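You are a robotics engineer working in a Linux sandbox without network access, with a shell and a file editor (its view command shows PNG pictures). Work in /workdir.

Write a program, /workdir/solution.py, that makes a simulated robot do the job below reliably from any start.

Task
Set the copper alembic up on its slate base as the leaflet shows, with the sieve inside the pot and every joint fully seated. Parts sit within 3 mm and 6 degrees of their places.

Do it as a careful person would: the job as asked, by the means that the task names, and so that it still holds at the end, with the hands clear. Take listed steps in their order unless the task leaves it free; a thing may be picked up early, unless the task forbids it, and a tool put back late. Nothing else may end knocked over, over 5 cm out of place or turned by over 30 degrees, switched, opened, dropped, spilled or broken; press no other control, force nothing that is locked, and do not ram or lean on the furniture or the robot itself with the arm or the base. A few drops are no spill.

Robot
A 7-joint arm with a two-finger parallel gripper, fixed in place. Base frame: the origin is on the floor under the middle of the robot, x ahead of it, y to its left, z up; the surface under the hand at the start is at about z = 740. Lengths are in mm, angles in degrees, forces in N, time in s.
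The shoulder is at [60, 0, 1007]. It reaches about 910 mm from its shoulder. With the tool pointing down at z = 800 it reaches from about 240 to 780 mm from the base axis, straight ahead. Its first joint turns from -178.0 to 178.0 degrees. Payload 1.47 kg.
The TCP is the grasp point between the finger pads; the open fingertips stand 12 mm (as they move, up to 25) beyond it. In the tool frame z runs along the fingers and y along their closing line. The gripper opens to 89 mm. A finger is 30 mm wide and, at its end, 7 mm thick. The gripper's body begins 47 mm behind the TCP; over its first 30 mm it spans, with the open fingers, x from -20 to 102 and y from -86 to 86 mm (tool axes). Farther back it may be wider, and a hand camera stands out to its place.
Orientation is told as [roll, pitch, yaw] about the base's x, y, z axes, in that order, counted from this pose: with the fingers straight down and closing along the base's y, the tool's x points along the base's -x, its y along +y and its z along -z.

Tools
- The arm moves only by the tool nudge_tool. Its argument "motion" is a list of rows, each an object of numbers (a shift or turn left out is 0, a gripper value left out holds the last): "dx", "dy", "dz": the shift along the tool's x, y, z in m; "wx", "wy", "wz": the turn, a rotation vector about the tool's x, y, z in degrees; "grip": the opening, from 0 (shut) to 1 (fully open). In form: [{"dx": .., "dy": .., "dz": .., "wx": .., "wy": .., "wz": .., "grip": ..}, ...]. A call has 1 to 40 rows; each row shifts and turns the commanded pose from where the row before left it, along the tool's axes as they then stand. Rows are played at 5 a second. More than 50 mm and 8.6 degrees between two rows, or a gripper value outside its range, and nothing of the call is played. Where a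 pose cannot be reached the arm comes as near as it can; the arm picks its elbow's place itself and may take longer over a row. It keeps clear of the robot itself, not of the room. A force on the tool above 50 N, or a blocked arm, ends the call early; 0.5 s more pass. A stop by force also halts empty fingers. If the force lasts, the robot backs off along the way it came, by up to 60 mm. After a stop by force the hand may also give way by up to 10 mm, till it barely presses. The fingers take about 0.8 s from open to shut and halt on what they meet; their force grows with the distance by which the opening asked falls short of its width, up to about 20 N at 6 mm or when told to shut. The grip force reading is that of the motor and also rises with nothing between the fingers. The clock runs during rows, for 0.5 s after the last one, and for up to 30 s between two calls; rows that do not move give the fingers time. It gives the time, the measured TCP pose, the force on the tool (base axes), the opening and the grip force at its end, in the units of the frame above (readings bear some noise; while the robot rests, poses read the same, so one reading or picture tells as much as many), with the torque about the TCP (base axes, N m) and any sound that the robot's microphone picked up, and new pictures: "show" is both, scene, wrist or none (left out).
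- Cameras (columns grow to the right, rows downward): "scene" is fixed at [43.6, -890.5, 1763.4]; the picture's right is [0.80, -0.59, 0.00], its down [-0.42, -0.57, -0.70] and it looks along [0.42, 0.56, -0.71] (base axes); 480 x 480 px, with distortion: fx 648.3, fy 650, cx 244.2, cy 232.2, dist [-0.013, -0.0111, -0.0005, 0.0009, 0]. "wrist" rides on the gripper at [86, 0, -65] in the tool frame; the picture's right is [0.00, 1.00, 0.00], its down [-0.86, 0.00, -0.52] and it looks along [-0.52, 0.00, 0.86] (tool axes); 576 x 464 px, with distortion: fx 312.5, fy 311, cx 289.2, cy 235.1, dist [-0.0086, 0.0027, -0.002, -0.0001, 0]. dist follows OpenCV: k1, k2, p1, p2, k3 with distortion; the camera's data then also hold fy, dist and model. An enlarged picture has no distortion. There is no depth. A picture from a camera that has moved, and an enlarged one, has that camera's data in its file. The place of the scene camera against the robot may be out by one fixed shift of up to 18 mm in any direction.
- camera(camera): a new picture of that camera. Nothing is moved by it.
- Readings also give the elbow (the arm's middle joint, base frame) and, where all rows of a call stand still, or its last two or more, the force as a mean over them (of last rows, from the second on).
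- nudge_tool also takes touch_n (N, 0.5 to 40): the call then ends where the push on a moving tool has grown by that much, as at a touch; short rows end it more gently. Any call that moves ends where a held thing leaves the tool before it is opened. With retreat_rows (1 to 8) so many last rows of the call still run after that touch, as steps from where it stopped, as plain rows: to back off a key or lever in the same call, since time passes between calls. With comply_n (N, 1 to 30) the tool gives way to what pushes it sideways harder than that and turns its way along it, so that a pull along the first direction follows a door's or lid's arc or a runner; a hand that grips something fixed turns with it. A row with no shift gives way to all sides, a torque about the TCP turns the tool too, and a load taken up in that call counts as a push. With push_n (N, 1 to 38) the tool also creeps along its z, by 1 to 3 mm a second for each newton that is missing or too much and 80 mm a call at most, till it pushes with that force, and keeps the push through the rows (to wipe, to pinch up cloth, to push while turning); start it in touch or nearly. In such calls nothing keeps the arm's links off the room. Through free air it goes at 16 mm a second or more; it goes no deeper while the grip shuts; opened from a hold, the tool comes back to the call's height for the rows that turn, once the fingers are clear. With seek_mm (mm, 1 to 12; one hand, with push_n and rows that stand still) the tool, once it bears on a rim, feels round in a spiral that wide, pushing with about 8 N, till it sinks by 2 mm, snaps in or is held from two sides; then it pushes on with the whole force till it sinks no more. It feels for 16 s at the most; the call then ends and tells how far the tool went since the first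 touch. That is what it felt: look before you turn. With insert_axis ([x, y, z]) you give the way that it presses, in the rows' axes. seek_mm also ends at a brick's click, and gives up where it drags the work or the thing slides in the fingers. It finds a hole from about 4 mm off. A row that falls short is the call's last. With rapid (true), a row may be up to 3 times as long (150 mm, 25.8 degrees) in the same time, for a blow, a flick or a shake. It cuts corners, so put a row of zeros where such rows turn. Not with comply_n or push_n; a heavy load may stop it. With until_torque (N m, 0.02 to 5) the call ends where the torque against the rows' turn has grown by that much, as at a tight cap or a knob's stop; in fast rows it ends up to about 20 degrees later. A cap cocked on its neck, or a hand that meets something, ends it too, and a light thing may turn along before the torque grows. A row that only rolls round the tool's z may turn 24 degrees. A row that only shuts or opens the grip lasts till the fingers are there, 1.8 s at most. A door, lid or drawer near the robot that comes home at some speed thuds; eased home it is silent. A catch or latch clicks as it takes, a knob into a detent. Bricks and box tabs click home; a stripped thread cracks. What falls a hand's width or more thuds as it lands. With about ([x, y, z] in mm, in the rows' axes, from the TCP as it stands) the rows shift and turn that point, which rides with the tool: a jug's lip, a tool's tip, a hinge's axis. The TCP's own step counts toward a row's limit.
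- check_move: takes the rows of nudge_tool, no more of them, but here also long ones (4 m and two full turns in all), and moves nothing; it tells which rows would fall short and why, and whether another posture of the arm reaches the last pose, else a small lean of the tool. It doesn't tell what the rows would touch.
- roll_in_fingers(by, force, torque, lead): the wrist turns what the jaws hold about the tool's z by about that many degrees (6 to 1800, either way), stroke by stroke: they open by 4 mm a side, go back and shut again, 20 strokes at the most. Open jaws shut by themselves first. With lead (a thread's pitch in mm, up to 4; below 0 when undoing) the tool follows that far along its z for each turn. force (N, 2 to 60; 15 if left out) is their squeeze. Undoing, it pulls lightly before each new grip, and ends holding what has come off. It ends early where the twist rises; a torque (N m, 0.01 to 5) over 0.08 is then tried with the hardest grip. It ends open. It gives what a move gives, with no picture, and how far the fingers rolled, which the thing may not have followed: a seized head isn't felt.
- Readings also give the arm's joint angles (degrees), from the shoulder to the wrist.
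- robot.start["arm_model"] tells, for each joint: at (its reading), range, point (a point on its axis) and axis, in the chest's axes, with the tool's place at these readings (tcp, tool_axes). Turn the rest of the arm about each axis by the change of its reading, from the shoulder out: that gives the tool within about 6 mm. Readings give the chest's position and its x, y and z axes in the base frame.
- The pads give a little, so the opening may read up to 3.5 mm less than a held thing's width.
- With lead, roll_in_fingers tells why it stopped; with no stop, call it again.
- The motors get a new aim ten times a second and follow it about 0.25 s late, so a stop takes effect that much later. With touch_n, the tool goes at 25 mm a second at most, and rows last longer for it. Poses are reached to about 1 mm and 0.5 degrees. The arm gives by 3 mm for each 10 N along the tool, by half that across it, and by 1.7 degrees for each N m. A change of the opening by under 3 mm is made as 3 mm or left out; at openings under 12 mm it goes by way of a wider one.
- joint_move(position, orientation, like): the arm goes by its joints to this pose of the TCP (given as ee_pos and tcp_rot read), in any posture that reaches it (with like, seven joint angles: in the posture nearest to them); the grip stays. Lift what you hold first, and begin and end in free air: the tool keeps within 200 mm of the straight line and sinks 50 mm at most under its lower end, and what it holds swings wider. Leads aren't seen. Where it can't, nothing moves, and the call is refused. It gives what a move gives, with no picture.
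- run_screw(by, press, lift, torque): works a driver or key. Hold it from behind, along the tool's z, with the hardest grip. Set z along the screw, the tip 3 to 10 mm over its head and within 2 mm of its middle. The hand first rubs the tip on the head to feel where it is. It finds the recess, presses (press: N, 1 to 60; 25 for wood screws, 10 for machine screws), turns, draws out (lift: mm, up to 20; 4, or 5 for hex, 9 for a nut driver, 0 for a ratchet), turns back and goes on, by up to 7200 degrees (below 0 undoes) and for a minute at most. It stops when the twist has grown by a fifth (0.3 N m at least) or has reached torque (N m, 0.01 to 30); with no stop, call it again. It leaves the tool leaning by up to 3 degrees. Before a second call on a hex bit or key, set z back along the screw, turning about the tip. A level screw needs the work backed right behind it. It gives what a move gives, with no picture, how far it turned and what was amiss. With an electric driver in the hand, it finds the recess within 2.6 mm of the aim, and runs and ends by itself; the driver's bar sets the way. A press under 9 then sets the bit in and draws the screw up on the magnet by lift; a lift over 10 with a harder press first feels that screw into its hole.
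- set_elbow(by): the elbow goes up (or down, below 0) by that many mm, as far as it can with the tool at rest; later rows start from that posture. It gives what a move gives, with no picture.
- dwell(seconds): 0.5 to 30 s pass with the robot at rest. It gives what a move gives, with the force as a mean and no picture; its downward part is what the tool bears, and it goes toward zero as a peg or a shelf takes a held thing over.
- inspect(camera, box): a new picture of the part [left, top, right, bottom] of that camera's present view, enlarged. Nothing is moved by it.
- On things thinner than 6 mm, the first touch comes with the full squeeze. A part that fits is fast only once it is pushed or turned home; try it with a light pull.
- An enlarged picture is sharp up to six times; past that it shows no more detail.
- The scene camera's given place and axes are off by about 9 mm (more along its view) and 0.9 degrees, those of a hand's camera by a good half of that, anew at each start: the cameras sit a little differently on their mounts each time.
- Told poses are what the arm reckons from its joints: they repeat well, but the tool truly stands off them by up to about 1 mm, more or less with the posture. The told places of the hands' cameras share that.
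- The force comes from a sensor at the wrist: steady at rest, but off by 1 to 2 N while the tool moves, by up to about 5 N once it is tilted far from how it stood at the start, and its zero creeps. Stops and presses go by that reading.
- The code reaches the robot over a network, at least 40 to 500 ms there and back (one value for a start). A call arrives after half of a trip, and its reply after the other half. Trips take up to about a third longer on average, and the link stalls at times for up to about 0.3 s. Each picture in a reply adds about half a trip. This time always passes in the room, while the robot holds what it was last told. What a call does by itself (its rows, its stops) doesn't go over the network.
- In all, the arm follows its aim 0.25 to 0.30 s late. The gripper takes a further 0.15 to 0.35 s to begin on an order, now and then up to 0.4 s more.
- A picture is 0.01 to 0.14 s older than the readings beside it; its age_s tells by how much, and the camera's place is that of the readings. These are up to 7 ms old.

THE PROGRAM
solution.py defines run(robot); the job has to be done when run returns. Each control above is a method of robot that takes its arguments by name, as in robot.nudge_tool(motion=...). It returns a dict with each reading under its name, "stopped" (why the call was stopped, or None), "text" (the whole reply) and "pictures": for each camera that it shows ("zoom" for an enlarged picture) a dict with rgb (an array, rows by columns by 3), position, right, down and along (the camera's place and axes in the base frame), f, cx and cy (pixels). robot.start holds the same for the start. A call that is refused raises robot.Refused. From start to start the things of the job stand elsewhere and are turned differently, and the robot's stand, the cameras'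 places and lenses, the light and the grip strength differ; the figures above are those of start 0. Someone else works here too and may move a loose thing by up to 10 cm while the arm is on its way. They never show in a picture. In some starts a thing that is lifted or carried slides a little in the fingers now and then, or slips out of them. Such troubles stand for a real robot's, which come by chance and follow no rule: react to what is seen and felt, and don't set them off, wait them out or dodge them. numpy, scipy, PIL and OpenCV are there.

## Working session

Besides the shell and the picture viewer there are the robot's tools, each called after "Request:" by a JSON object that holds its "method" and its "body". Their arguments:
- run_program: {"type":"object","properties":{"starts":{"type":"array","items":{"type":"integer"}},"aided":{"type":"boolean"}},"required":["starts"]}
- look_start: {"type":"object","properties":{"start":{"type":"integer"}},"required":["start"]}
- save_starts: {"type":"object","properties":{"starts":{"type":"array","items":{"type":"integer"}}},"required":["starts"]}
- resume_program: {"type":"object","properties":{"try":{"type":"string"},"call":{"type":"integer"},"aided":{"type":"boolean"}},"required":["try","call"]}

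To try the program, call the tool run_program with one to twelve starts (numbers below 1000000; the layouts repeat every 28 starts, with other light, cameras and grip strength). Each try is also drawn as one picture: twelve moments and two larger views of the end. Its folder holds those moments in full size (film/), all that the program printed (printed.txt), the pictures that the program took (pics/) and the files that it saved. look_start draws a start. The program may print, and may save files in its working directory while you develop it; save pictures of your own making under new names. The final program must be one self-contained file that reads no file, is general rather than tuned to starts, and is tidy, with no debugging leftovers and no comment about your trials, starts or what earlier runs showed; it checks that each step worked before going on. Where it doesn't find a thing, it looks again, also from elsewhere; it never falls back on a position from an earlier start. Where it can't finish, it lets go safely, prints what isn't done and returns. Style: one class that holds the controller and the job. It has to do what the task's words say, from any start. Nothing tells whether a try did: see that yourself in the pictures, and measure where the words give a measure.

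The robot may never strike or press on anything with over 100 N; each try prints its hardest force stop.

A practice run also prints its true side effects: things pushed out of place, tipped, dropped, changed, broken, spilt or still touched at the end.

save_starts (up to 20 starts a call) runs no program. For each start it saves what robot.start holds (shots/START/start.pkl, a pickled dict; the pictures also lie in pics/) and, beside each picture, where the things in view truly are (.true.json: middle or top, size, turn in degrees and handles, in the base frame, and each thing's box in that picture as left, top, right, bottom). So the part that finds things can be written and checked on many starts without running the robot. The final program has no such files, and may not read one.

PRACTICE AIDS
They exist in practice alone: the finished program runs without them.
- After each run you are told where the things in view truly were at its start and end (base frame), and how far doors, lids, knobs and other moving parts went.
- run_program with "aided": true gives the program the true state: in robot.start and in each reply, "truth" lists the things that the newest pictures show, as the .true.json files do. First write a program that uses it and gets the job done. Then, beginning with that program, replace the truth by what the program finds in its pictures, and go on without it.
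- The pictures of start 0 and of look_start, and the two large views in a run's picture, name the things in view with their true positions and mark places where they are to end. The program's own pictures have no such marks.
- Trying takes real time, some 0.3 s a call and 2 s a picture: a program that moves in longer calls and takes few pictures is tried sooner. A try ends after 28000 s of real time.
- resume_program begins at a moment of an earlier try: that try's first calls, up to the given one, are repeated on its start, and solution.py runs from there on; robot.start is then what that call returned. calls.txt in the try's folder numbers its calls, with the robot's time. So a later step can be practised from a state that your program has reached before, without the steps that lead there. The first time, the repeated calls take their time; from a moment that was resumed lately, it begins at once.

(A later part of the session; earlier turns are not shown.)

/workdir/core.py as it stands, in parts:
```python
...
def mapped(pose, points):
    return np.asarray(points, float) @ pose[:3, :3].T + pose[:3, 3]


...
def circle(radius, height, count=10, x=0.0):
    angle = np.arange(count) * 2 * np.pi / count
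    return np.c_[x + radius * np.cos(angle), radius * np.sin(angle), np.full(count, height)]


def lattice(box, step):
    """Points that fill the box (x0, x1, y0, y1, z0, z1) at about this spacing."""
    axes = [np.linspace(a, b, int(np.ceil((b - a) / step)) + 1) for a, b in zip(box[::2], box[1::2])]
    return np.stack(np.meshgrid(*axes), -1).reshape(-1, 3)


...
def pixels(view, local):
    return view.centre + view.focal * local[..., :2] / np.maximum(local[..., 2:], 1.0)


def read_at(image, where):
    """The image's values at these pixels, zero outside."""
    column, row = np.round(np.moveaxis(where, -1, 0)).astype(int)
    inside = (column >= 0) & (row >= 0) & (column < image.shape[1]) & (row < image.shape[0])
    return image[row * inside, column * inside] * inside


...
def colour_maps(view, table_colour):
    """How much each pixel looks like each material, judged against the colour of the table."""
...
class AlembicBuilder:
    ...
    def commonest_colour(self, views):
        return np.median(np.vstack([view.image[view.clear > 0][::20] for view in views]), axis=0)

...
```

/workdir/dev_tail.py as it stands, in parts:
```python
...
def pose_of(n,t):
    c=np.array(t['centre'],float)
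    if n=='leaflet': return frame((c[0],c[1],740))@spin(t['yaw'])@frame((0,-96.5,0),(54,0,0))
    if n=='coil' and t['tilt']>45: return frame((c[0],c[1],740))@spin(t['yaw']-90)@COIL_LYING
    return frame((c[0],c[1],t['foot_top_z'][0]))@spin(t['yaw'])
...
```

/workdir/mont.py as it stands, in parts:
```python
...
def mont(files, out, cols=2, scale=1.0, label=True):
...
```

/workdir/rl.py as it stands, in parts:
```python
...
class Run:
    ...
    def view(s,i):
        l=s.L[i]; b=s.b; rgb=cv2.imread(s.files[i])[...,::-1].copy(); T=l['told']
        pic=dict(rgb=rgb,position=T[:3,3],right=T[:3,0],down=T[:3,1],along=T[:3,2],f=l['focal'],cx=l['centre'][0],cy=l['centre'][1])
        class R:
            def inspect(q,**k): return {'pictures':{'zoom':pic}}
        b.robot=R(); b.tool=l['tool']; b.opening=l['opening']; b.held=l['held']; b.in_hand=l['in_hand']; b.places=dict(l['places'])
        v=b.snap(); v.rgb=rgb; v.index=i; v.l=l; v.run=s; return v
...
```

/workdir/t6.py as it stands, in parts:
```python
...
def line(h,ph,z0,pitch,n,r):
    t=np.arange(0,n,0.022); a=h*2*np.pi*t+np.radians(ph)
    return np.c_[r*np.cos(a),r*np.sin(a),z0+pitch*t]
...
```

```bash
cd /workdir && cat dev_tail.py mk.sh st.py offl.py rl.py; ls; ls runs
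```

```text
# ======================= development wrapper
import pickle, traceback, time
NAMES={'spirit burner':'burner','glass receiver':'receiver','black stove':'stove','brass stand':'stand','copper pot':'pot','plant sieve':'sieve','copper column':'column','onion dome':'dome','cooling bucket':'bucket','cooling coil':'coil','swan neck':'neck','dial thermometer':'thermometer','slate alembic base':'slate','alembic leaflet':'leaflet'}
DBG=open('dbg.txt','w')
def say(*a): print(*a,file=DBG,flush=True)
def r1(v): return np.round(np.array(v,float),1).tolist()
class Spy:
    def __init__(s,robot): s.r=robot; s.start=robot.start; s.Refused=robot.Refused; s.truth={}; s.n=0; s.t=0; s.fresh={}; s.eat(robot.start)
    def eat(s,r):
        s.t=r.get('time',s.t)
        if r.get('truth'):
            s.fresh={NAMES.get(t['name'],t['name']):t for t in r['truth']}; s.truth.update(s.fresh)
    def __getattr__(s,k):
        def f(**kw):
            r=getattr(s.r,k)(**kw); s.n+=1; s.eat(r)
            if r.get('stopped') and 'as much as was asked' not in r['stopped']: say('   STOP',s.n,k,r['stopped'],'F',r.get('force'),'w',r.get('grip_width'))
            if 'sound' in r.get('text','').lower() : say('   SOUND',s.n,[l for l in r['text'].split('\n') if 'sound' in l.lower()])
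            return r
        return f
def pose_of(n,t):
    c=np.array(t['centre'],float)
    if n=='leaflet': return frame((c[0],c[1],740))@spin(t['yaw'])@frame((0,-96.5,0),(54,0,0))
    if n=='coil' and t['tilt']>45: return frame((c[0],c[1],740))@spin(t['yaw']-90)@COIL_LYING
    return frame((c[0],c[1],t['foot_top_z'][0]))@spin(t['yaw'])
class Dev(AlembicBuilder):
    def __init__(s,robot):
        s.log=[]; s.stack=[]; super().__init__(Spy(robot))
    def tr(s,n,pose):
        t=s.robot.fresh.get(n)
        if not t or n not in PARTS: return ''
        return f"err {r1(mapped(pose,(0,0,PARTS[n].height/2))-t['centre'])} tilt {lean(pose):.1f}/{t['tilt']}"
    def snap(s,*a,**k):
        v=super().snap(*a,**k); v.index=len(s.log)
        s.log.append(dict(tool=s.tool,opening=s.opening,held=s.held,in_hand=s.in_hand,places=dict(s.places),skew=s.skew,stack=list(s.stack),truth=s.robot.fresh,call=s.robot.n,done=list(s.done),told=v.told,focal=v.focal,centre=v.centre))
        return v
    def fit(s,name,pose,views,*a,**k):
        p,u=super().fit(name,pose,views,*a,**k)
        if s.stack and s.stack[-1][0] in ('sharpen','still_held','calibrate','confirm','inspect_all'):
            m=MODELS[name].middle
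            d=mapped(p,m)-mapped(pose,m)
            say('  '*len(s.stack),'fit',name,[v.index for v in views],f'u{u:.2f} d',r1(d@s.tool[:3,:3] if s.held==name else d),r1(turn_of(p@inv(pose))),s.tr(name,p))
        return p,u
if CHEAT:
    def search(s,name,views,*a,**k):
        T=s.robot.truth
        return pose_of('neck',T['neck'])@frame((-250+4,-55-3,-21))
    def find_all(s,views):
        T=s.robot.truth
        for n in T:
            if n in MODELS and n!='slate' and n not in s.done: s.places[n]=frame((1,-1,0))@pose_of(n,T[n]) if n!='leaflet' else pose_of(n,T[n])
        s.places.setdefault('rest',s.places['neck']@inv(NECK_IN_REST))
        cl=[np.array(t['centre'])*[1,1,0]+[0,0,740]+np.vstack([circle(t['size'][0]/2,z) for z in (10,40,t['size'][2])]) for k,t in T.items() if 'bottle' in k]
        s.clutter=np.vstack(cl+[np.zeros((1,3))])
    Dev.search=search; Dev.find_all=find_all
def traced(name):
    base=getattr(AlembicBuilder,name)
    def f(s,*a,**k):
        tag=a[0] if a and isinstance(a[0],str) else ''
        quiet=name in QUIET
        if not quiet: say('  '*len(s.stack)+f'> {name} {tag} call {s.robot.n} t {s.robot.t:.0f}')
        s.stack.append((name,tag))
        try: r=base(s,*a,**k)
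        finally: s.stack.pop()
        if name=='plan': x=r and f'w{r.tag.width} lean{180-lean(r.poses[1]):.0f} r{r.room:.0f} c{r.cost:.0f} q{np.round(r.angles[1]).tolist()}'
        elif name=='slide':
            if 'touch_n' in k and (not r or s.held): say('  '*len(s.stack)+f'  touch: {r} off goal {r1((s.tool-a[0])[:3,3])} F {r1(s.force)} call {s.robot.n}')
            return r
        else: x=r if isinstance(r,(bool,np.bool_,list,type(None),str)) else ''
        if name=='plan' and s.stack[-1:] and s.stack[-1][0] not in('install','set_aside'): return r
        if not quiet or not r or name=='plan': say('  '*len(s.stack)+f'< {name} {tag} {x} w{s.opening}')
        if name=='calibrate': say('   skew',r1(s.skew[:3,3]),np.round(turn_of(s.skew),2),'slate',r1(s.places['slate'][:3,3]),bearing(s.places['slate'][:3,0]).round(2))
        return r
    setattr(Dev,name,f)
QUIET=('sharpen','still_held','travel','plan','slide','swing','difficulty','confirm')
for n in ('find_slate','calibrate','survey','look_again','hemmed_in','take','put','set_aside','install','inspect_all','give_up')+QUIET:
    if hasattr(AlembicBuilder,n): traced(n)
def run(robot):
    d=Dev(robot); t=time.process_time()
    try:
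        d.build()
        if EXTRA and not d.held:
            sl=d.places['slate']; d.stack=[('extra','')]; d.grip(88)
            for z,dist in ((60,260),(190,200)):
              for az in (-35,0,35):
                for x in (HEAT,COOL):
                    pt=mapped(sl,(x,0,z)); op=[(abs(m)+abs(p-85)*0.5,spin(bearing(pt)+180+az+m)@frame(turn=(0,p,0))@TOOL_DOWN) for m in (0,10,-10) for p in (65,75,85,95,105)]
                    if d.vantage(pt,dist,op): d.snap(pt+lattice((-35,35,-35,35,-60,60),200),0)
    except Exception: say(traceback.format_exc()); print('CRASH',traceback.format_exc()[-300:])
    say('end calls',d.robot.n,'t',d.robot.t,'cpu',time.process_time()-t)
    pickle.dump(dict(log=d.log,start={k:v for k,v in robot.start.items()},skew=d.skew,places=d.places),open('log.pkl','wb'))
#!/bin/bash
# usage: mk.sh CHEAT(0/1)
( cat core.py; echo; echo "CHEAT=${1:-0}; EXTRA=${2:-0}"; cat dev_tail.py ) > solution.py; python3 -m py_compile solution.py
import sys,re
# brief digest of a dev log
for f in sys.argv[1:]:
    print('==',f)
    for l in open(f+'/dbg.txt'):
        l=l.rstrip()
        m=re.search(r'touch: (\w+) off goal \[(.*?), (.*?), (.*?)\]',l)
        if m:
            if abs(float(m[4])-8)>1.5 or abs(float(m[2]))>1.2 or abs(float(m[3]))>1.2: print(cur,l.strip())
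            continue
        if '> install' in l or '> set_aside' in l: cur=l.split()[2]
        m=re.search(r'fit (\w+) \[(\d+)\] u([\d.]+) .*err \[(.*?), (.*?), (.*?)\] tilt ([\d.]+)/(\d+)',l)
        if m:
            e=[abs(float(m[i])) for i in (4,5,6)]
            if max(e)>3 or float(m[3])<0.4 or abs(float(m[7])-float(m[8]))>3: print(l[:170])
        elif 'False' in l or 'STOP' in l or 'SOUND' in l or 'look_again' in l or 'set_aside' in l or 'skew' in l or l.startswith('end') or 'Error' in l or 'File' in l or ('hemmed' in l and '[(' in l) or 'NOTE' in l: print(l[:200])
import json,pickle,numpy as np,time,sys
import core
from core import *
NAMES={'spirit burner':'burner','glass receiver':'receiver','black stove':'stove','brass stand':'stand','copper pot':'pot','plant sieve':'sieve','copper column':'column','onion dome':'dome','cooling bucket':'bucket','cooling coil':'coil','swan neck':'neck','dial thermometer':'thermometer','slate alembic base':'slate','alembic leaflet':'leaflet'}
class Fake:
    class Refused(Exception): pass
    def __init__(s,st): s.start=st
def truth(s):
    T={}
    for c in ('scene','wrist'):
        for t in json.load(open(f'shots/{s}/pics/000_{c}.true.json'))['things']: T[t['name']]=t
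    return T
def pose_of(n,t):
    c=np.array(t['centre'],float)
    if n=='leaflet': return frame((c[0],c[1],740))@spin(t['yaw'])@frame((0,-96.5,0),(54,0,0))
    if n=='coil' and t['tilt']>45: return frame((c[0],c[1],740))@spin(t['yaw']-90)@COIL_LYING
    return frame((c[0],c[1],t['foot_top_z'][0]))@spin(t['yaw'])
def world(s):
    T=truth(s%28 if s>39 else s); P={NAMES[k]:pose_of(NAMES[k],t) for k,t in T.items() if k in NAMES}
    P['slate']=P['neck']@frame((-250,-55,-21)); P['rest']=P['neck']@inv(NECK_IN_REST)
    P.setdefault('leaflet',P['slate']@frame((-20,195,0),(54,0,0)))
    cl=[np.array(t['centre'])*[1,1,0]+[0,0,740]+np.vstack([circle(t['size'][0]/2,z) for z in (10,40,t['size'][2])]) for k,t in T.items() if 'bottle' in k]
    return P,np.vstack(cl+[np.zeros((1,3))])
def builder(s):
    b=AlembicBuilder(Fake(pickle.load(open(f'shots/{s}/start.pkl','rb')))); b.places,b.clutter=world(s); return b
if __name__=='__main__':
  for s in map(int,sys.argv[1:]):
    b=builder(s); out=f'{s:2d} '; t=time.time()
    d=lambda p:'NONE' if p is None else f"w{p.tag.width} lean{180-lean(p.poses[1]):.0f} r{p.room:.0f} c{p.cost:.0f}"
    def aside(n,room):
        global out
        tg=b.berth(n); p=b.plan(n,tg); out+=f'|aside {n} r{room:.0f} {d(p)} '
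        if p and p.room>room+3: b.places[n]=tg.poses[0]; out+='moved '
    for n,room in b.hemmed_in(): aside(n,room)
    for step in STEPS:
      for n in sorted(step,key=b.difficulty):
        p=b.plan(n,b.home(n))
        if p is None or p.room<TIGHT: aside(n,p.room if p else 0); p=b.plan(n,b.home(n))
        if p is None or p.room<20 or p.cost>30 or n=='coil': out+=f'|{n} {d(p)} '
        b.places[n]=b.home(n).poses[0]; b.done.append(n)
    print(out,f'{time.time()-t:.0f}s',flush=True)
import glob,pickle,cv2,numpy as np
import core
from core import *
from offl import Fake,NAMES,pose_of
from mont import mont
class Run:
    def __init__(s,d):
        s.d=d; D=pickle.load(open(d+'/log.pkl','rb')); s.L=D['log']; s.b=AlembicBuilder(Fake(D['start'])); s.b.skew=D['skew']; s.end=D['places']
        s.files=sorted(glob.glob(d+'/pics/*_zoom.png'),key=lambda f:int(f.split('/')[-1].split('_')[0])); s.b.table=s.end['slate'][2,3]
        if len(s.files)!=len(s.L): print('count mismatch',d,len(s.files),len(s.L))
    def view(s,i):
        l=s.L[i]; b=s.b; rgb=cv2.imread(s.files[i])[...,::-1].copy(); T=l['told']
        pic=dict(rgb=rgb,position=T[:3,3],right=T[:3,0],down=T[:3,1],along=T[:3,2],f=l['focal'],cx=l['centre'][0],cy=l['centre'][1])
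        class R:
            def inspect(q,**k): return {'pictures':{'zoom':pic}}
        b.robot=R(); b.tool=l['tool']; b.opening=l['opening']; b.held=l['held']; b.in_hand=l['in_hand']; b.places=dict(l['places'])
        v=b.snap(); v.rgb=rgb; v.index=i; v.l=l; v.run=s; return v
    def use(s,v): s.b.places=dict(v.l['places']); return s.b
def sightings(r,name,extra=True):
    """(view index, pose, kind)"""
    out=[]
    for i,l in enumerate(r.L):
        top=l['stack'][-1] if l['stack'] else ('','')
        t=l['truth'].get(name)
        if top==('sharpen',name): p=l['places'][name]; kind='look'
        elif top[0]=='still_held' and l['held']==name: p=l['tool']@l['in_hand']; kind='hand'
        elif top[0]=='extra' and extra and t and name in l['places']: p=l['places'][name]; kind='extra'
        else: continue
        if t and name in PARTS:
            d=np.array(t['centre'])-mapped(p,(0,0,PARTS[name].height/2))
            if norm(d)>12 and kind!='extra': continue
            if abs(d[2])>2.5 and kind!='hand': p=frame(d)@p
        out.append((i,p,kind))
    return out
def crop(b,v,name,p,size=420,dots=True,pts=None):
    cam=v.told@b.skew; w=pixels(v,mapped(inv(cam),mapped(p,MODELS[name].skin if pts is None else pts)))
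    H,W=v.rgb.shape[:2]; lo=np.clip(w.min(0)-8,0,[W,H]); hi=np.clip(w.max(0)+8,0,[W,H]); k=size/max((hi-lo).max(),40); o=(lo+hi)/2-size/2/k
    im=cv2.warpAffine(v.rgb[...,::-1],np.array([[k,0,-o[0]*k],[0,k,-o[1]*k]]),(size,size),flags=cv2.INTER_CUBIC)
    if im.mean()<110 or name=='stove': im=(255*(im/255.)**0.7).astype(np.uint8)
    if dots:
        _,e,_,_=b.edges_in(name,p,v)
        for x in e: cv2.circle(im,tuple(np.round((x-o)*k*8).astype(int)),7,(0,255,0),-1,cv2.LINE_AA,3)
    cv2.putText(im,f'{v.run.d[-7:]} {v.index}',(2,12),0,0.4,(255,0,0)); return im
def refit(r,name,i,p,kind):
    v=r.view(i); b=r.use(v); t=1.5*(name=='neck' or lean(p)>20)
    p2,u=b.fit(name,p,[v],(1.5,1.5,0.7,0.3,0.3,t),about=frame(mapped(p,MODELS[name].middle)),reach=3)
    return v,p2,u
if __name__=='__main__':
    import sys
    name=sys.argv[1]; ims=[]
    for a in sys.argv[2:]:
        d,idx=a.split(':'); r=Run('runs/'+d); S=sightings(r,name)
        if not idx: print(d,[(i,k) for i,p,k in S]); continue
        for i,p,k in S:
            if str(i) in idx.split(','):
                v,p2,u=refit(r,name,i,p,k); ims.append(crop(r.b,v,name,p2))
    if ims: mont(ims,'tmp/m.png',3)
__pycache__
cal.py
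core.py
dev_tail.py
ex1.py
ex2.py
ex3.py
exlib.py
lay.py
mk.sh
mont.py
offl.py
ov.py
pics
prof.py
rl.py
runs
shots
side.py
solution.py
st.py
start0
t1.py
t2.py
t3.py
t4.py
t5.py
t6.py
t7.py
t8.py
tmp
tomo.py
vis.py
002_start1
004_start0
005_start0
006_start0
007_start16
007_start20
007_start27
008_start4
009_start4
010_start0
010_start2
010_start20
011_start20
012_start1
012_start10
012_start14
012_start16
012_start18
012_start23
012_start26
012_start3
012_start5
012_start7
```

```bash
cd /workdir && cat mont.py; python3 - <<'E'
from rl import *
r=Run('runs/012_start10')
print(len(r.L))
ims=[cv2.imread(r.files[i]) for i in [0]+list(range(8,16))]
print(ims[0].shape)
mont(ims,'tmp/m.png',3)
for k,t in r.L[10]['truth'].items(): print(k,{a:b for a,b in t.items() if a!='name'})
E
```

```text
import sys, cv2, numpy as np
def mont(files, out, cols=2, scale=1.0, label=True):
    ims=[]
    for f in files:
        im=cv2.imread(f) if isinstance(f,str) else f
        im=cv2.resize(im,None,fx=scale,fy=scale,interpolation=cv2.INTER_AREA if scale<1 else cv2.INTER_CUBIC)
        if label and isinstance(f,str): cv2.putText(im,'/'.join(f.split('/')[-3:]).replace('pics/','')[-28:],(2,12),0,0.4,(0,255,255),1)
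        ims.append(im)
    h=max(i.shape[0] for i in ims); w=max(i.shape[1] for i in ims)
    rows=(len(ims)+cols-1)//cols
    M=np.zeros((rows*h,cols*w,3),np.uint8)
    for k,i in enumerate(ims):
        M[k//cols*h:k//cols*h+i.shape[0],k%cols*w:k%cols*w+i.shape[1]]=i
    cv2.imwrite(out,M)
if __name__=='__main__':
    mont(sys.argv[4:],sys.argv[1],int(sys.argv[2]),float(sys.argv[3]))
16
(461, 576, 3)
burner {'centre': [292.0, 619.0, 758.0], 'size': [34.0, 34.0, 37.0], 'yaw': -36.0, 'tilt': 0, 'foot_top_z': [740.0, 777.0]}
receiver {'centre': [574.0, 129.0, 760.0], 'size': [30.0, 30.0, 40.0], 'yaw': 143.0, 'tilt': 0, 'foot_top_z': [740.0, 780.0]}
stove {'centre': [401.0, 291.0, 766.0], 'size': [59.0, 59.0, 52.0], 'yaw': 110.0, 'tilt': 0, 'foot_top_z': [740.0, 792.0]}
stand {'centre': [221.0, 666.0, 773.0], 'size': [55.0, 55.0, 66.0], 'yaw': -141.0, 'tilt': 0, 'foot_top_z': [740.0, 806.0]}
pot {'centre': [312.0, 765.0, 774.0], 'size': [82.0, 82.0, 68.0], 'yaw': -60.0, 'tilt': 0, 'foot_top_z': [740.0, 808.0]}
sieve {'centre': [579.0, 39.0, 756.0], 'size': [41.0, 41.0, 32.0], 'yaw': -2.0, 'tilt': 0, 'foot_top_z': [740.0, 772.0]}
column {'centre': [278.0, 527.0, 763.0], 'size': [48.0, 48.0, 46.0], 'yaw': 92.0, 'tilt': 0, 'foot_top_z': [740.0, 786.0]}
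dome {'centre': [417.0, 575.0, 769.0], 'size': [59.0, 59.0, 58.0], 'yaw': 170.0, 'tilt': 0, 'foot_top_z': [740.0, 798.0]}
bucket {'centre': [510.0, 164.0, 776.0], 'size': [59.0, 59.0, 72.0], 'yaw': 114.0, 'tilt': 0, 'foot_top_z': [740.0, 812.0]}
coil {'centre': [619.0, 54.0, 763.0], 'size': [50.0, 50.0, 112.0], 'yaw': -25.0, 'tilt': 90, 'foot_top_z': [736.0, 791.0]}
neck {'centre': [711.0, 230.0, 803.0], 'size': [147.0, 17.0, 85.0], 'yaw': -45.0, 'tilt': 0, 'foot_top_z': [761.0, 846.0]}
thermometer {'centre': [576.0, 433.0, 757.0], 'size': [34.0, 34.0, 34.0], 'yaw': -153.0, 'tilt': 0, 'foot_top_z': [740.0, 774.0]}
slate {'centre': [495.0, 368.0, 751.0], 'size': [240.0, 110.0, 22.0], 'yaw': -45.0, 'tilt': 0, 'foot_top_z': [740.0, 762.0]}
pink capped bottle {'centre': [113.0, 642.0, 777.0], 'size': [32.0, 32.0, 73.0], 'yaw': -45.0, 'tilt': 0, 'foot_top_z': [740.0, 813.0]}
blue capped bottle {'centre': [68.0, 597.0, 777.0], 'size': [32.0, 32.0, 73.0], 'yaw': -45.0, 'tilt': 0, 'foot_top_z': [740.0, 813.0]}
coffee bean jar {'centre': [152.0, 718.0, 760.0], 'size': [45.0, 45.0, 40.0], 'yaw': -45.0, 'tilt': 0, 'foot_top_z': [740.0, 780.0]}
```

View /workdir/tmp/m.png

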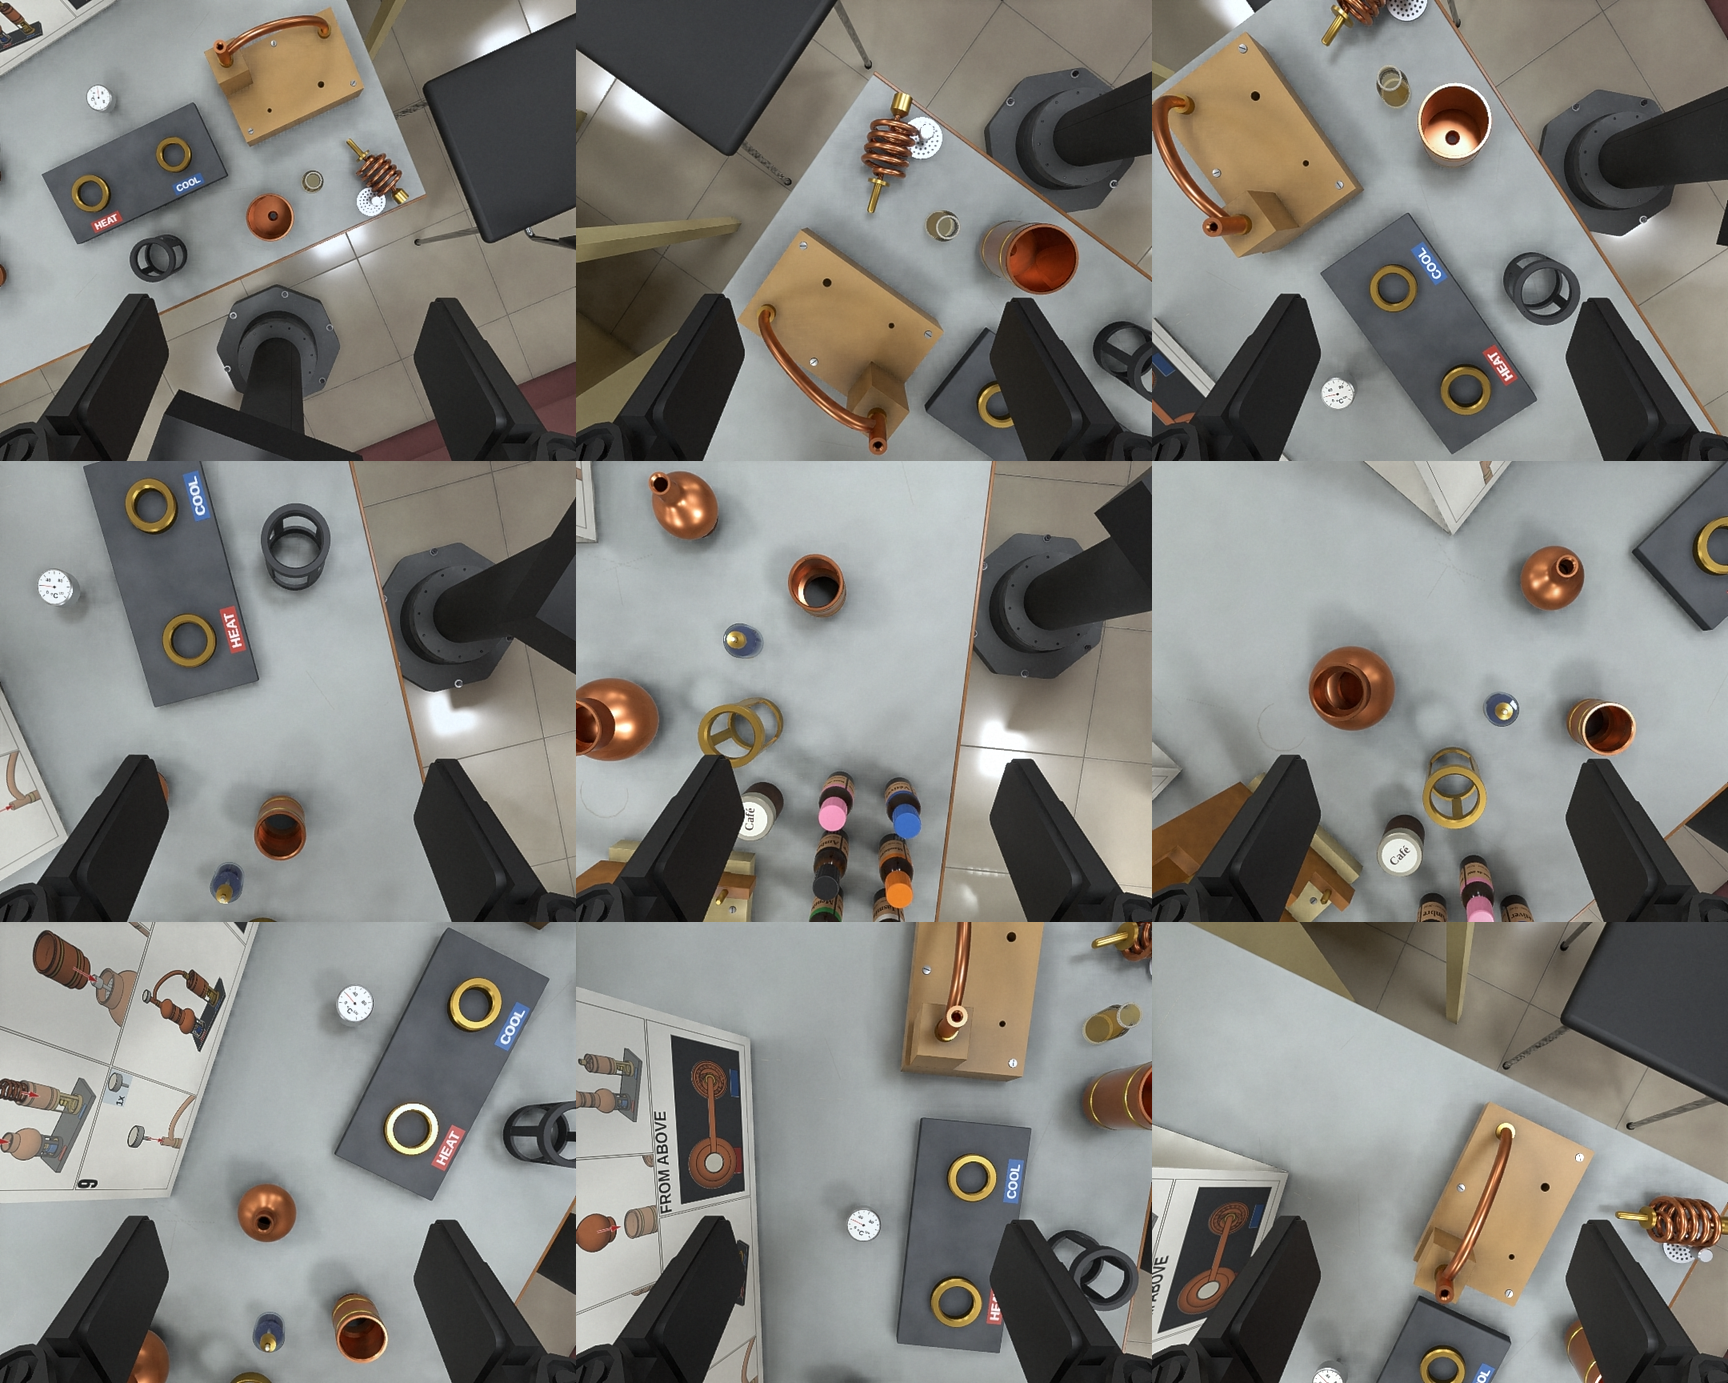

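```bash
cd /workdir && python3 - <<'E'
from rl import *
import glob
ims=[]
for d in sorted(glob.glob('runs/012*'))+['runs/009_start4','runs/010_start0','runs/010_start2','runs/010_start20']:
    r=Run(d); ims.append(cv2.resize(cv2.imread(r.files[0]),None,fx=.7,fy=.7,interpolation=cv2.INTER_AREA))
mont(ims,'tmp/m.png',4)
E
```

```text
(no output)
```

View /workdir/tmp/m.png

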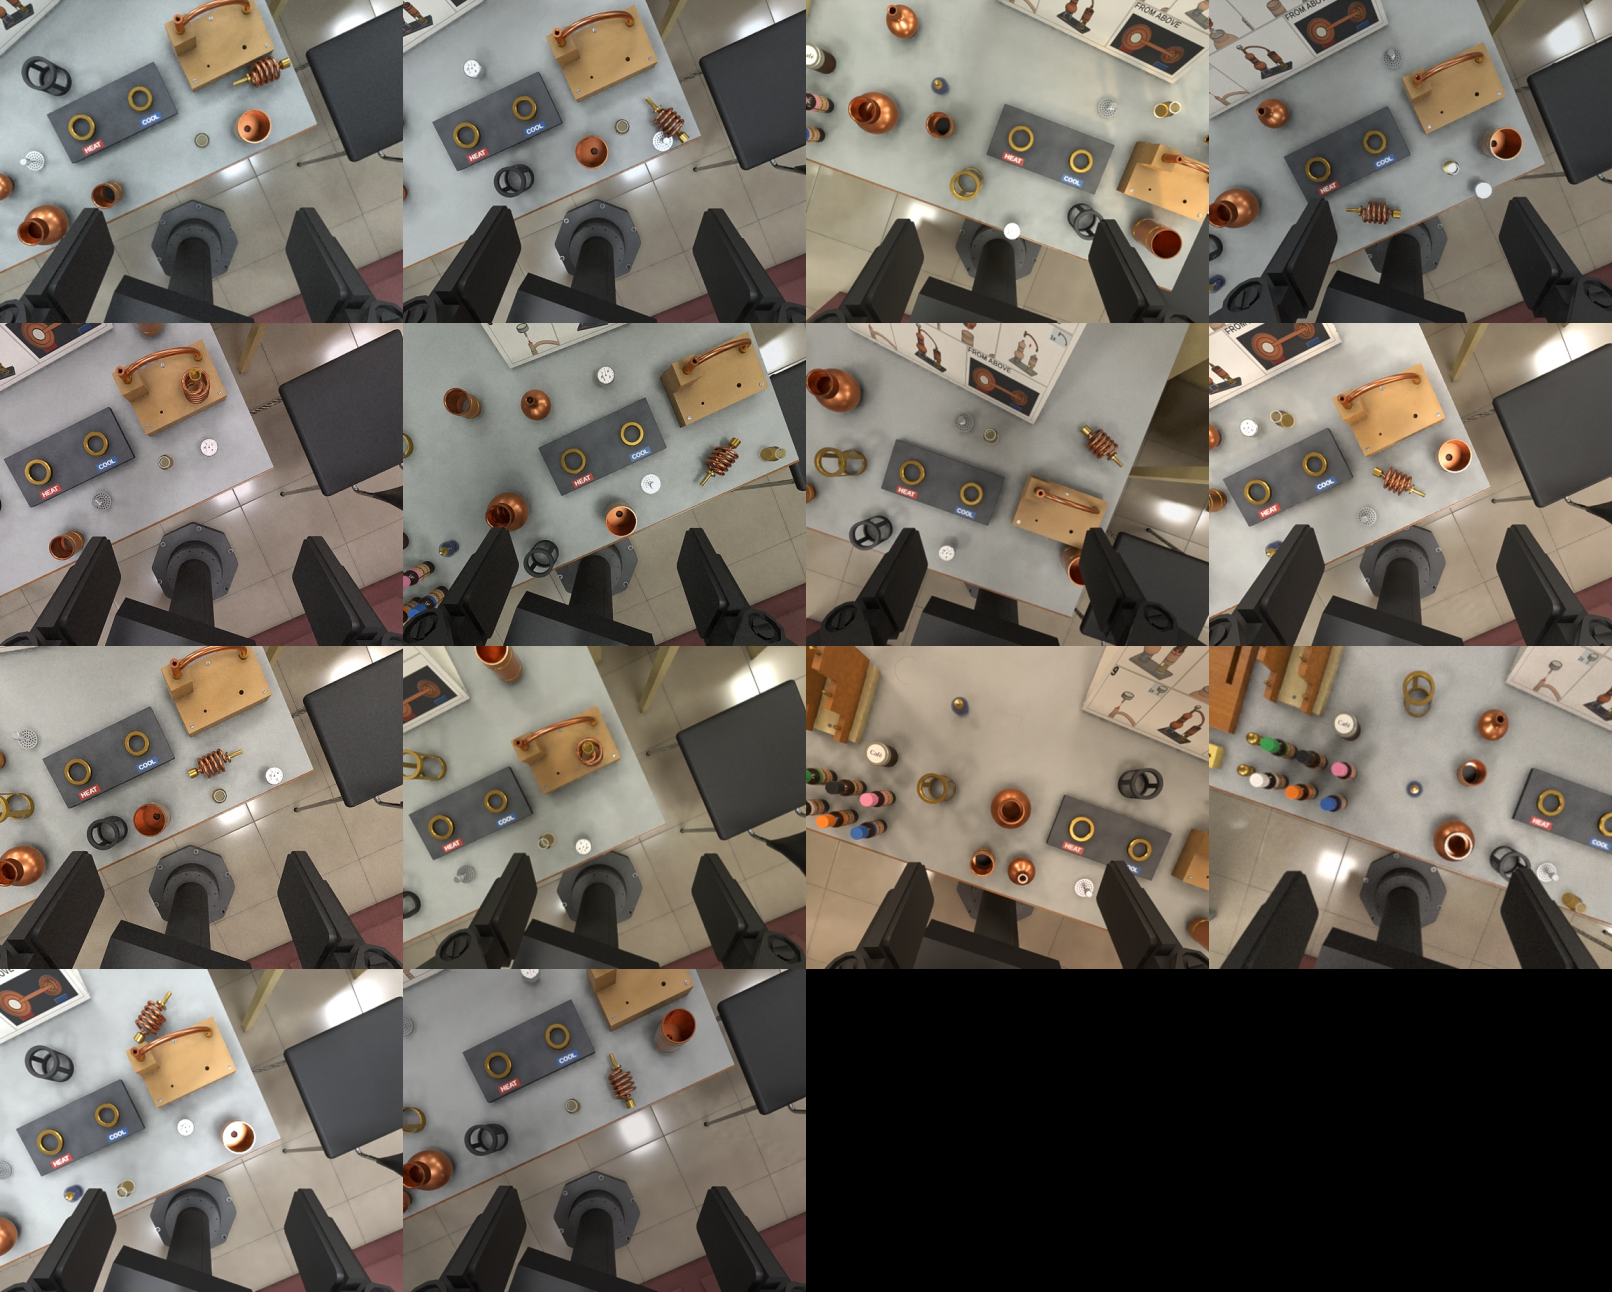

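```bash
cd /workdir && cat > cm.py <<'E'
from rl import *
import sys
ims=[]
for a in sys.argv[1:]:
    d,i=a.split(':'); r=Run('runs/'+d); V=[r.view(k) for k in range(8,16)]; tc=r.b.commonest_colour(V)
    v=r.view(int(i)); M=colour_maps(v,tc); z=0*M['dark']
    ims+=[v.rgb[...,::-1],(255*np.dstack([M['blue'],M['brass'],M['copper']])).astype(np.uint8),(255*np.dstack([M['dark'],M['dotted'],M['red']])).astype(np.uint8)]
mont(ims,'tmp/m.png',3,0.9)
E
python3 cm.py 012_start10:9 012_start10:12 009_start4:10 012_start26:14
```

```text
(no output)
```

View /workdir/tmp/m.png

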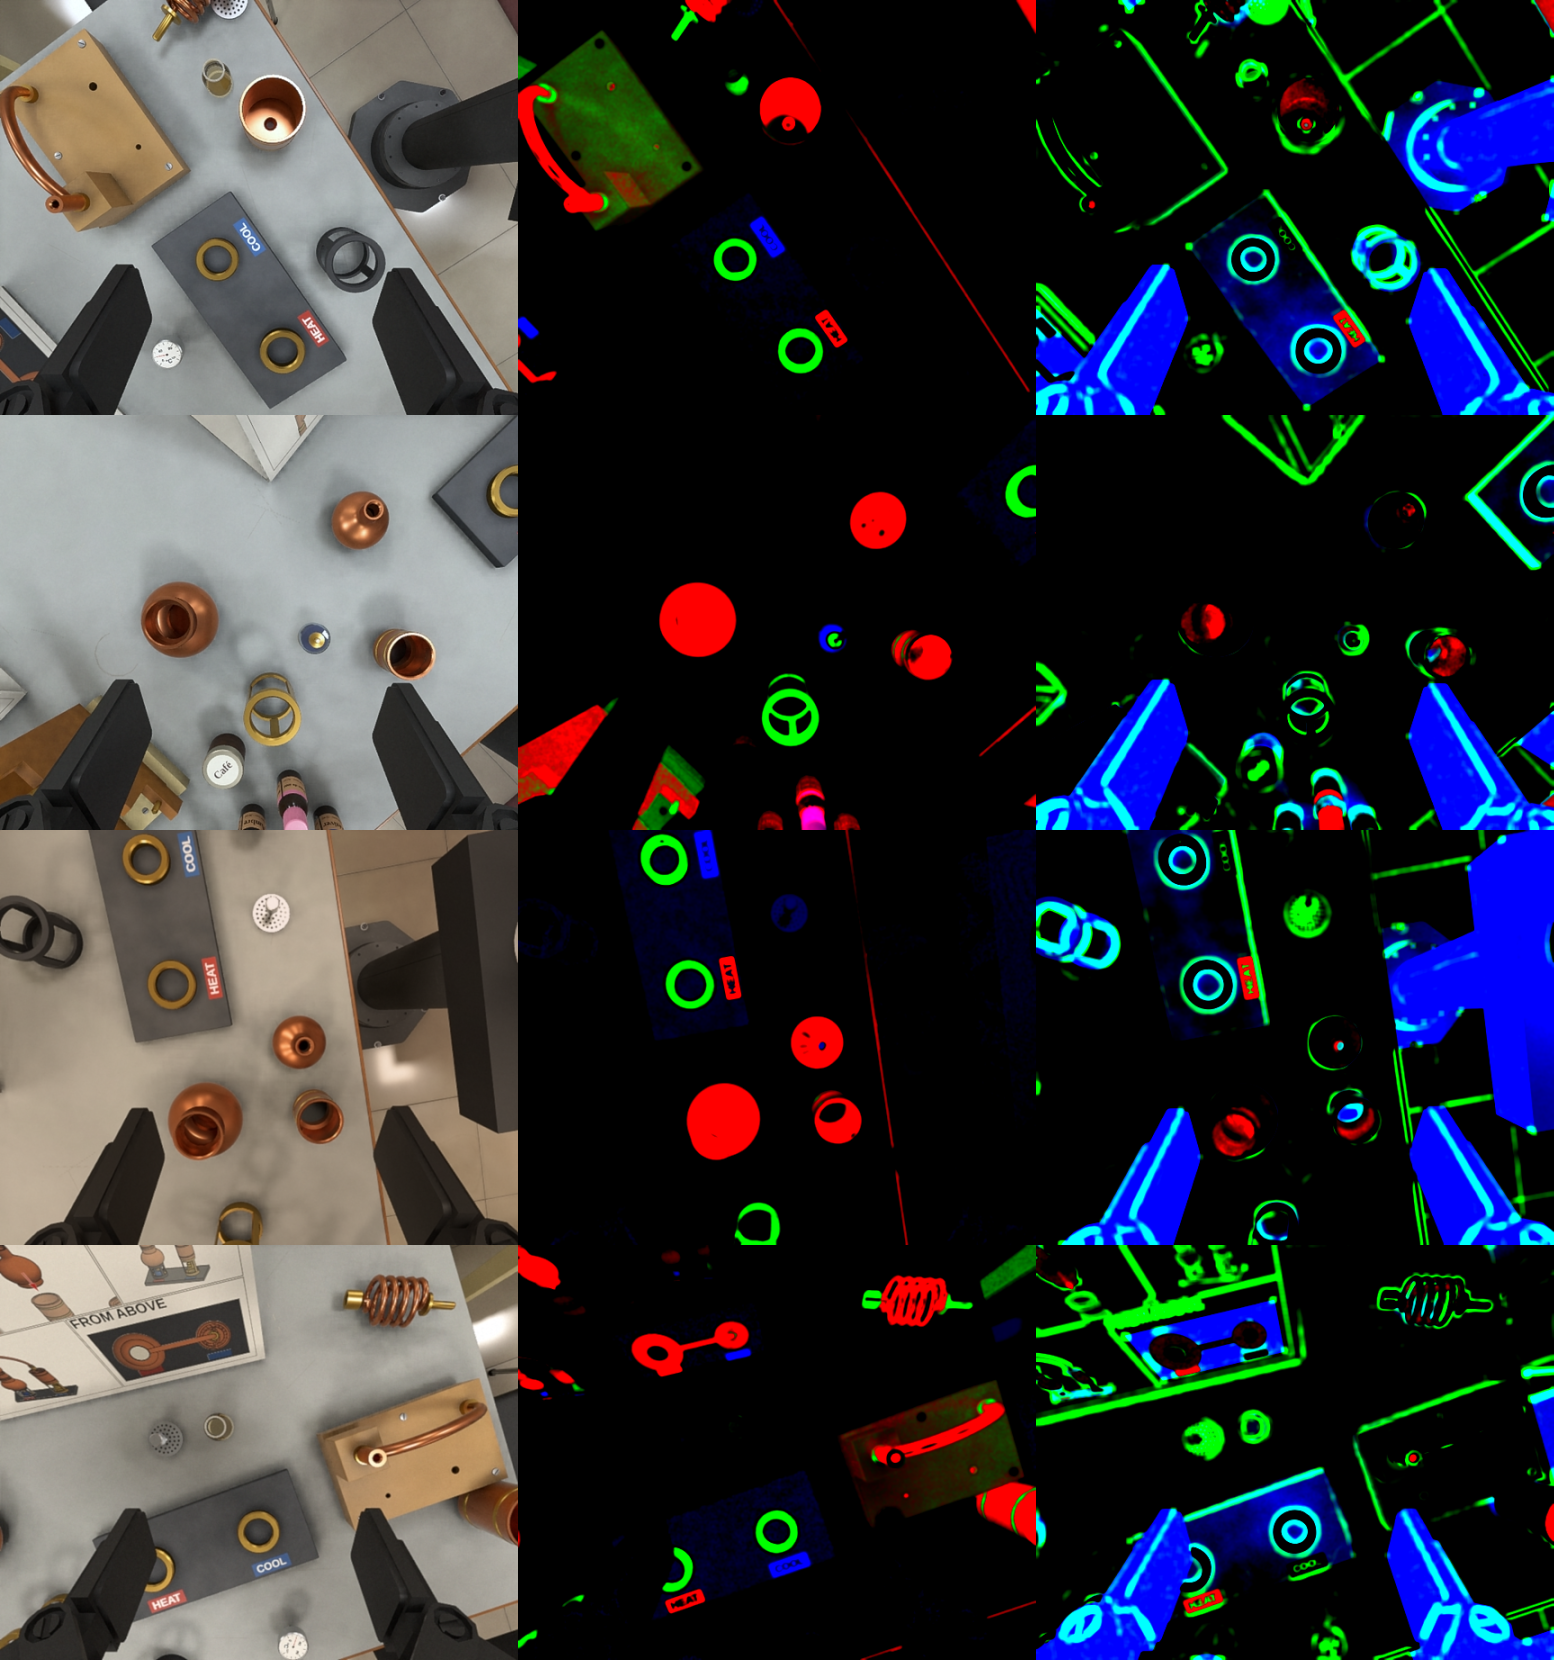

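```bash
cd /workdir && cat > t9.py <<'E'
from rl import *
import glob
ims=[]
ALL=sorted(glob.glob('runs/012*'))+['runs/009_start4','runs/010_start0','runs/010_start2','runs/010_start20']
for d in ALL:
    r=Run(d); T={}
    for l in r.L[:16]: T.update(l['truth'])
    V=[r.view(k) for k in range(8,16)]; tc=r.b.commonest_colour(V)
    out=d[-7:]
    for n,pts in (('receiver',circle(6,12)),('thermometer',circle(8,34)),('sieve',circle(15,2)),('stove',circle(25,52)),('burner',circle(12,15)),('neck',lattice((-20,60,-70,-20,9,9),20))):
        P=mapped(pose_of(n,T[n]),pts); c=[]
        for v in V:
            w=pixels(v,mapped(inv(v.told@r.b.skew),P)); ok=read_at(v.clear,w)>0
            if ok.all():
                t=np.median(v.image[w[:,1].astype(int),w[:,0].astype(int)],0)-tc; c.append((t.mean(),t[0]-t[1],t[1]-t[2]))
        c=np.array(c); out+=f' |{n[:4]} {len(c)} '+(' '.join(f'{a:.2f}..{b:.2f}' for a,b in zip(c.min(0),c.max(0))) if n in('receiver','neck','burner') else f'{c[:,0].min():.2f}..{c[:,0].max():.2f}') if len(c) else '|-'
    print(out)
    if 'leaflet' in T and len(ims)<6:
        p=pose_of('leaflet',T['leaflet']); g=np.stack(np.meshgrid(np.arange(-230,230),np.arange(200,-20,-1),[0]),-1)[:,:,0]
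        acc=[]
        for v in V+[r.view(0)]:
            w=pixels(v,mapped(inv(v.told@r.b.skew)@p,g)).astype(np.float32)
            im=cv2.remap(v.rgb[...,::-1].copy(),w,None,1).astype(float); im[read_at(v.clear,w)==0]=np.nan; acc.append(im)
        im=np.nan_to_num(np.nanmedian(acc,0)).astype(np.uint8); im=cv2.resize(im,None,fx=2,fy=2)
        for x in range(-200,201,50): cv2.line(im,((x+230)*2,400),((x+230)*2,410),(0,255,0))
        for y in range(0,201,50): cv2.line(im,(870,(200-y)*2),(890,(200-y)*2),(0,255,0))
        ims.append(im)
mont(ims,'tmp/m.png',2)
E
python3 t9.py 2>/dev/null
```

```text
_start1 |rece 3 -0.46..-0.19 0.01..0.12 0.15..0.37 |ther 1 0.36..0.36 |siev 4 -0.03..0.47 |stov 3 -0.63..-0.45 |burn 3 -0.45..-0.34 -0.10..-0.06 -0.21..-0.17 |neck 3 -0.17..-0.02 0.15..0.16 0.23..0.29
start10 |rece 3 -0.42..-0.25 0.05..0.15 0.15..0.43 |ther 4 0.27..0.42 |siev 2 -0.18..0.35 |stov 2 -0.59..-0.50 |burn 4 -0.60..-0.44 -0.09..-0.05 -0.23..-0.15 |neck 3 -0.14..0.04 0.15..0.18 0.21..0.30
start14 |rece 3 -0.38..-0.22 0.05..0.20 0.17..0.48 |ther 3 0.33..0.49 |siev 4 -0.18..0.28 |stov 2 -0.46..-0.38 |burn 3 -0.53..-0.39 -0.09..-0.07 -0.27..-0.21 |neck 3 0.05..0.14 0.19..0.22 0.22..0.33
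start16 |rece 3 -0.40..-0.22 0.02..0.13 0.15..0.38 |ther 2 0.36..0.41 |siev 4 -0.29..0.06 |stov 1 -0.59..-0.59 |burn 3 -0.63..-0.56 -0.09..-0.05 -0.20..-0.17 |neck 3 -0.15..0.06 0.14..0.17 0.20..0.30
start18 |rece 4 -0.42..-0.14 0.02..0.13 0.17..0.43 |ther 3 0.34..0.42 |siev 3 0.04..0.27 |stov 3 -0.66..-0.36 |burn 2 -0.48..-0.35 -0.09..-0.09 -0.18..-0.17 |neck 3 -0.32..-0.15 0.15..0.40 0.26..0.30
start23 |rece 1 0.53..0.53 -0.02..-0.02 -0.09..-0.09 |ther 2 0.35..0.46 |siev 4 -0.31..0.20 |stov 1 -0.34..-0.34 |burn 2 -0.52..-0.46 -0.09..-0.08 -0.29..-0.25 |neck 3 -0.10..0.06 0.14..0.18 0.17..0.29
start26 |rece 3 -0.49..-0.38 0.04..0.14 0.14..0.34 |ther 4 0.33..0.44 |siev 3 -0.24..-0.08 |stov 1 -0.64..-0.64 |burn 3 -0.61..-0.42 -0.07..-0.05 -0.26..-0.20 |neck 3 -0.08..0.04 0.15..0.18 0.22..0.31
_start3 |rece 4 -0.49..-0.20 0.05..0.15 0.15..0.41 |ther 3 0.32..0.42 |siev 2 0.21..0.43 |stov 3 -0.78..-0.48 |burn 3 -0.54..-0.35 -0.09..-0.03 -0.23..-0.19 |neck 3 -0.04..0.09 0.15..0.18 0.18..0.30
_start5 |rece 3 -0.42..0.45 -0.04..0.14 0.00..0.39 |ther 2 0.33..0.43 |siev 4 -0.31..0.16 |stov 1 -0.36..-0.36 |burn 2 -0.62..-0.52 -0.08..-0.08 -0.22..-0.21 |neck 3 -0.12..0.03 0.13..0.17 0.18..0.29
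```

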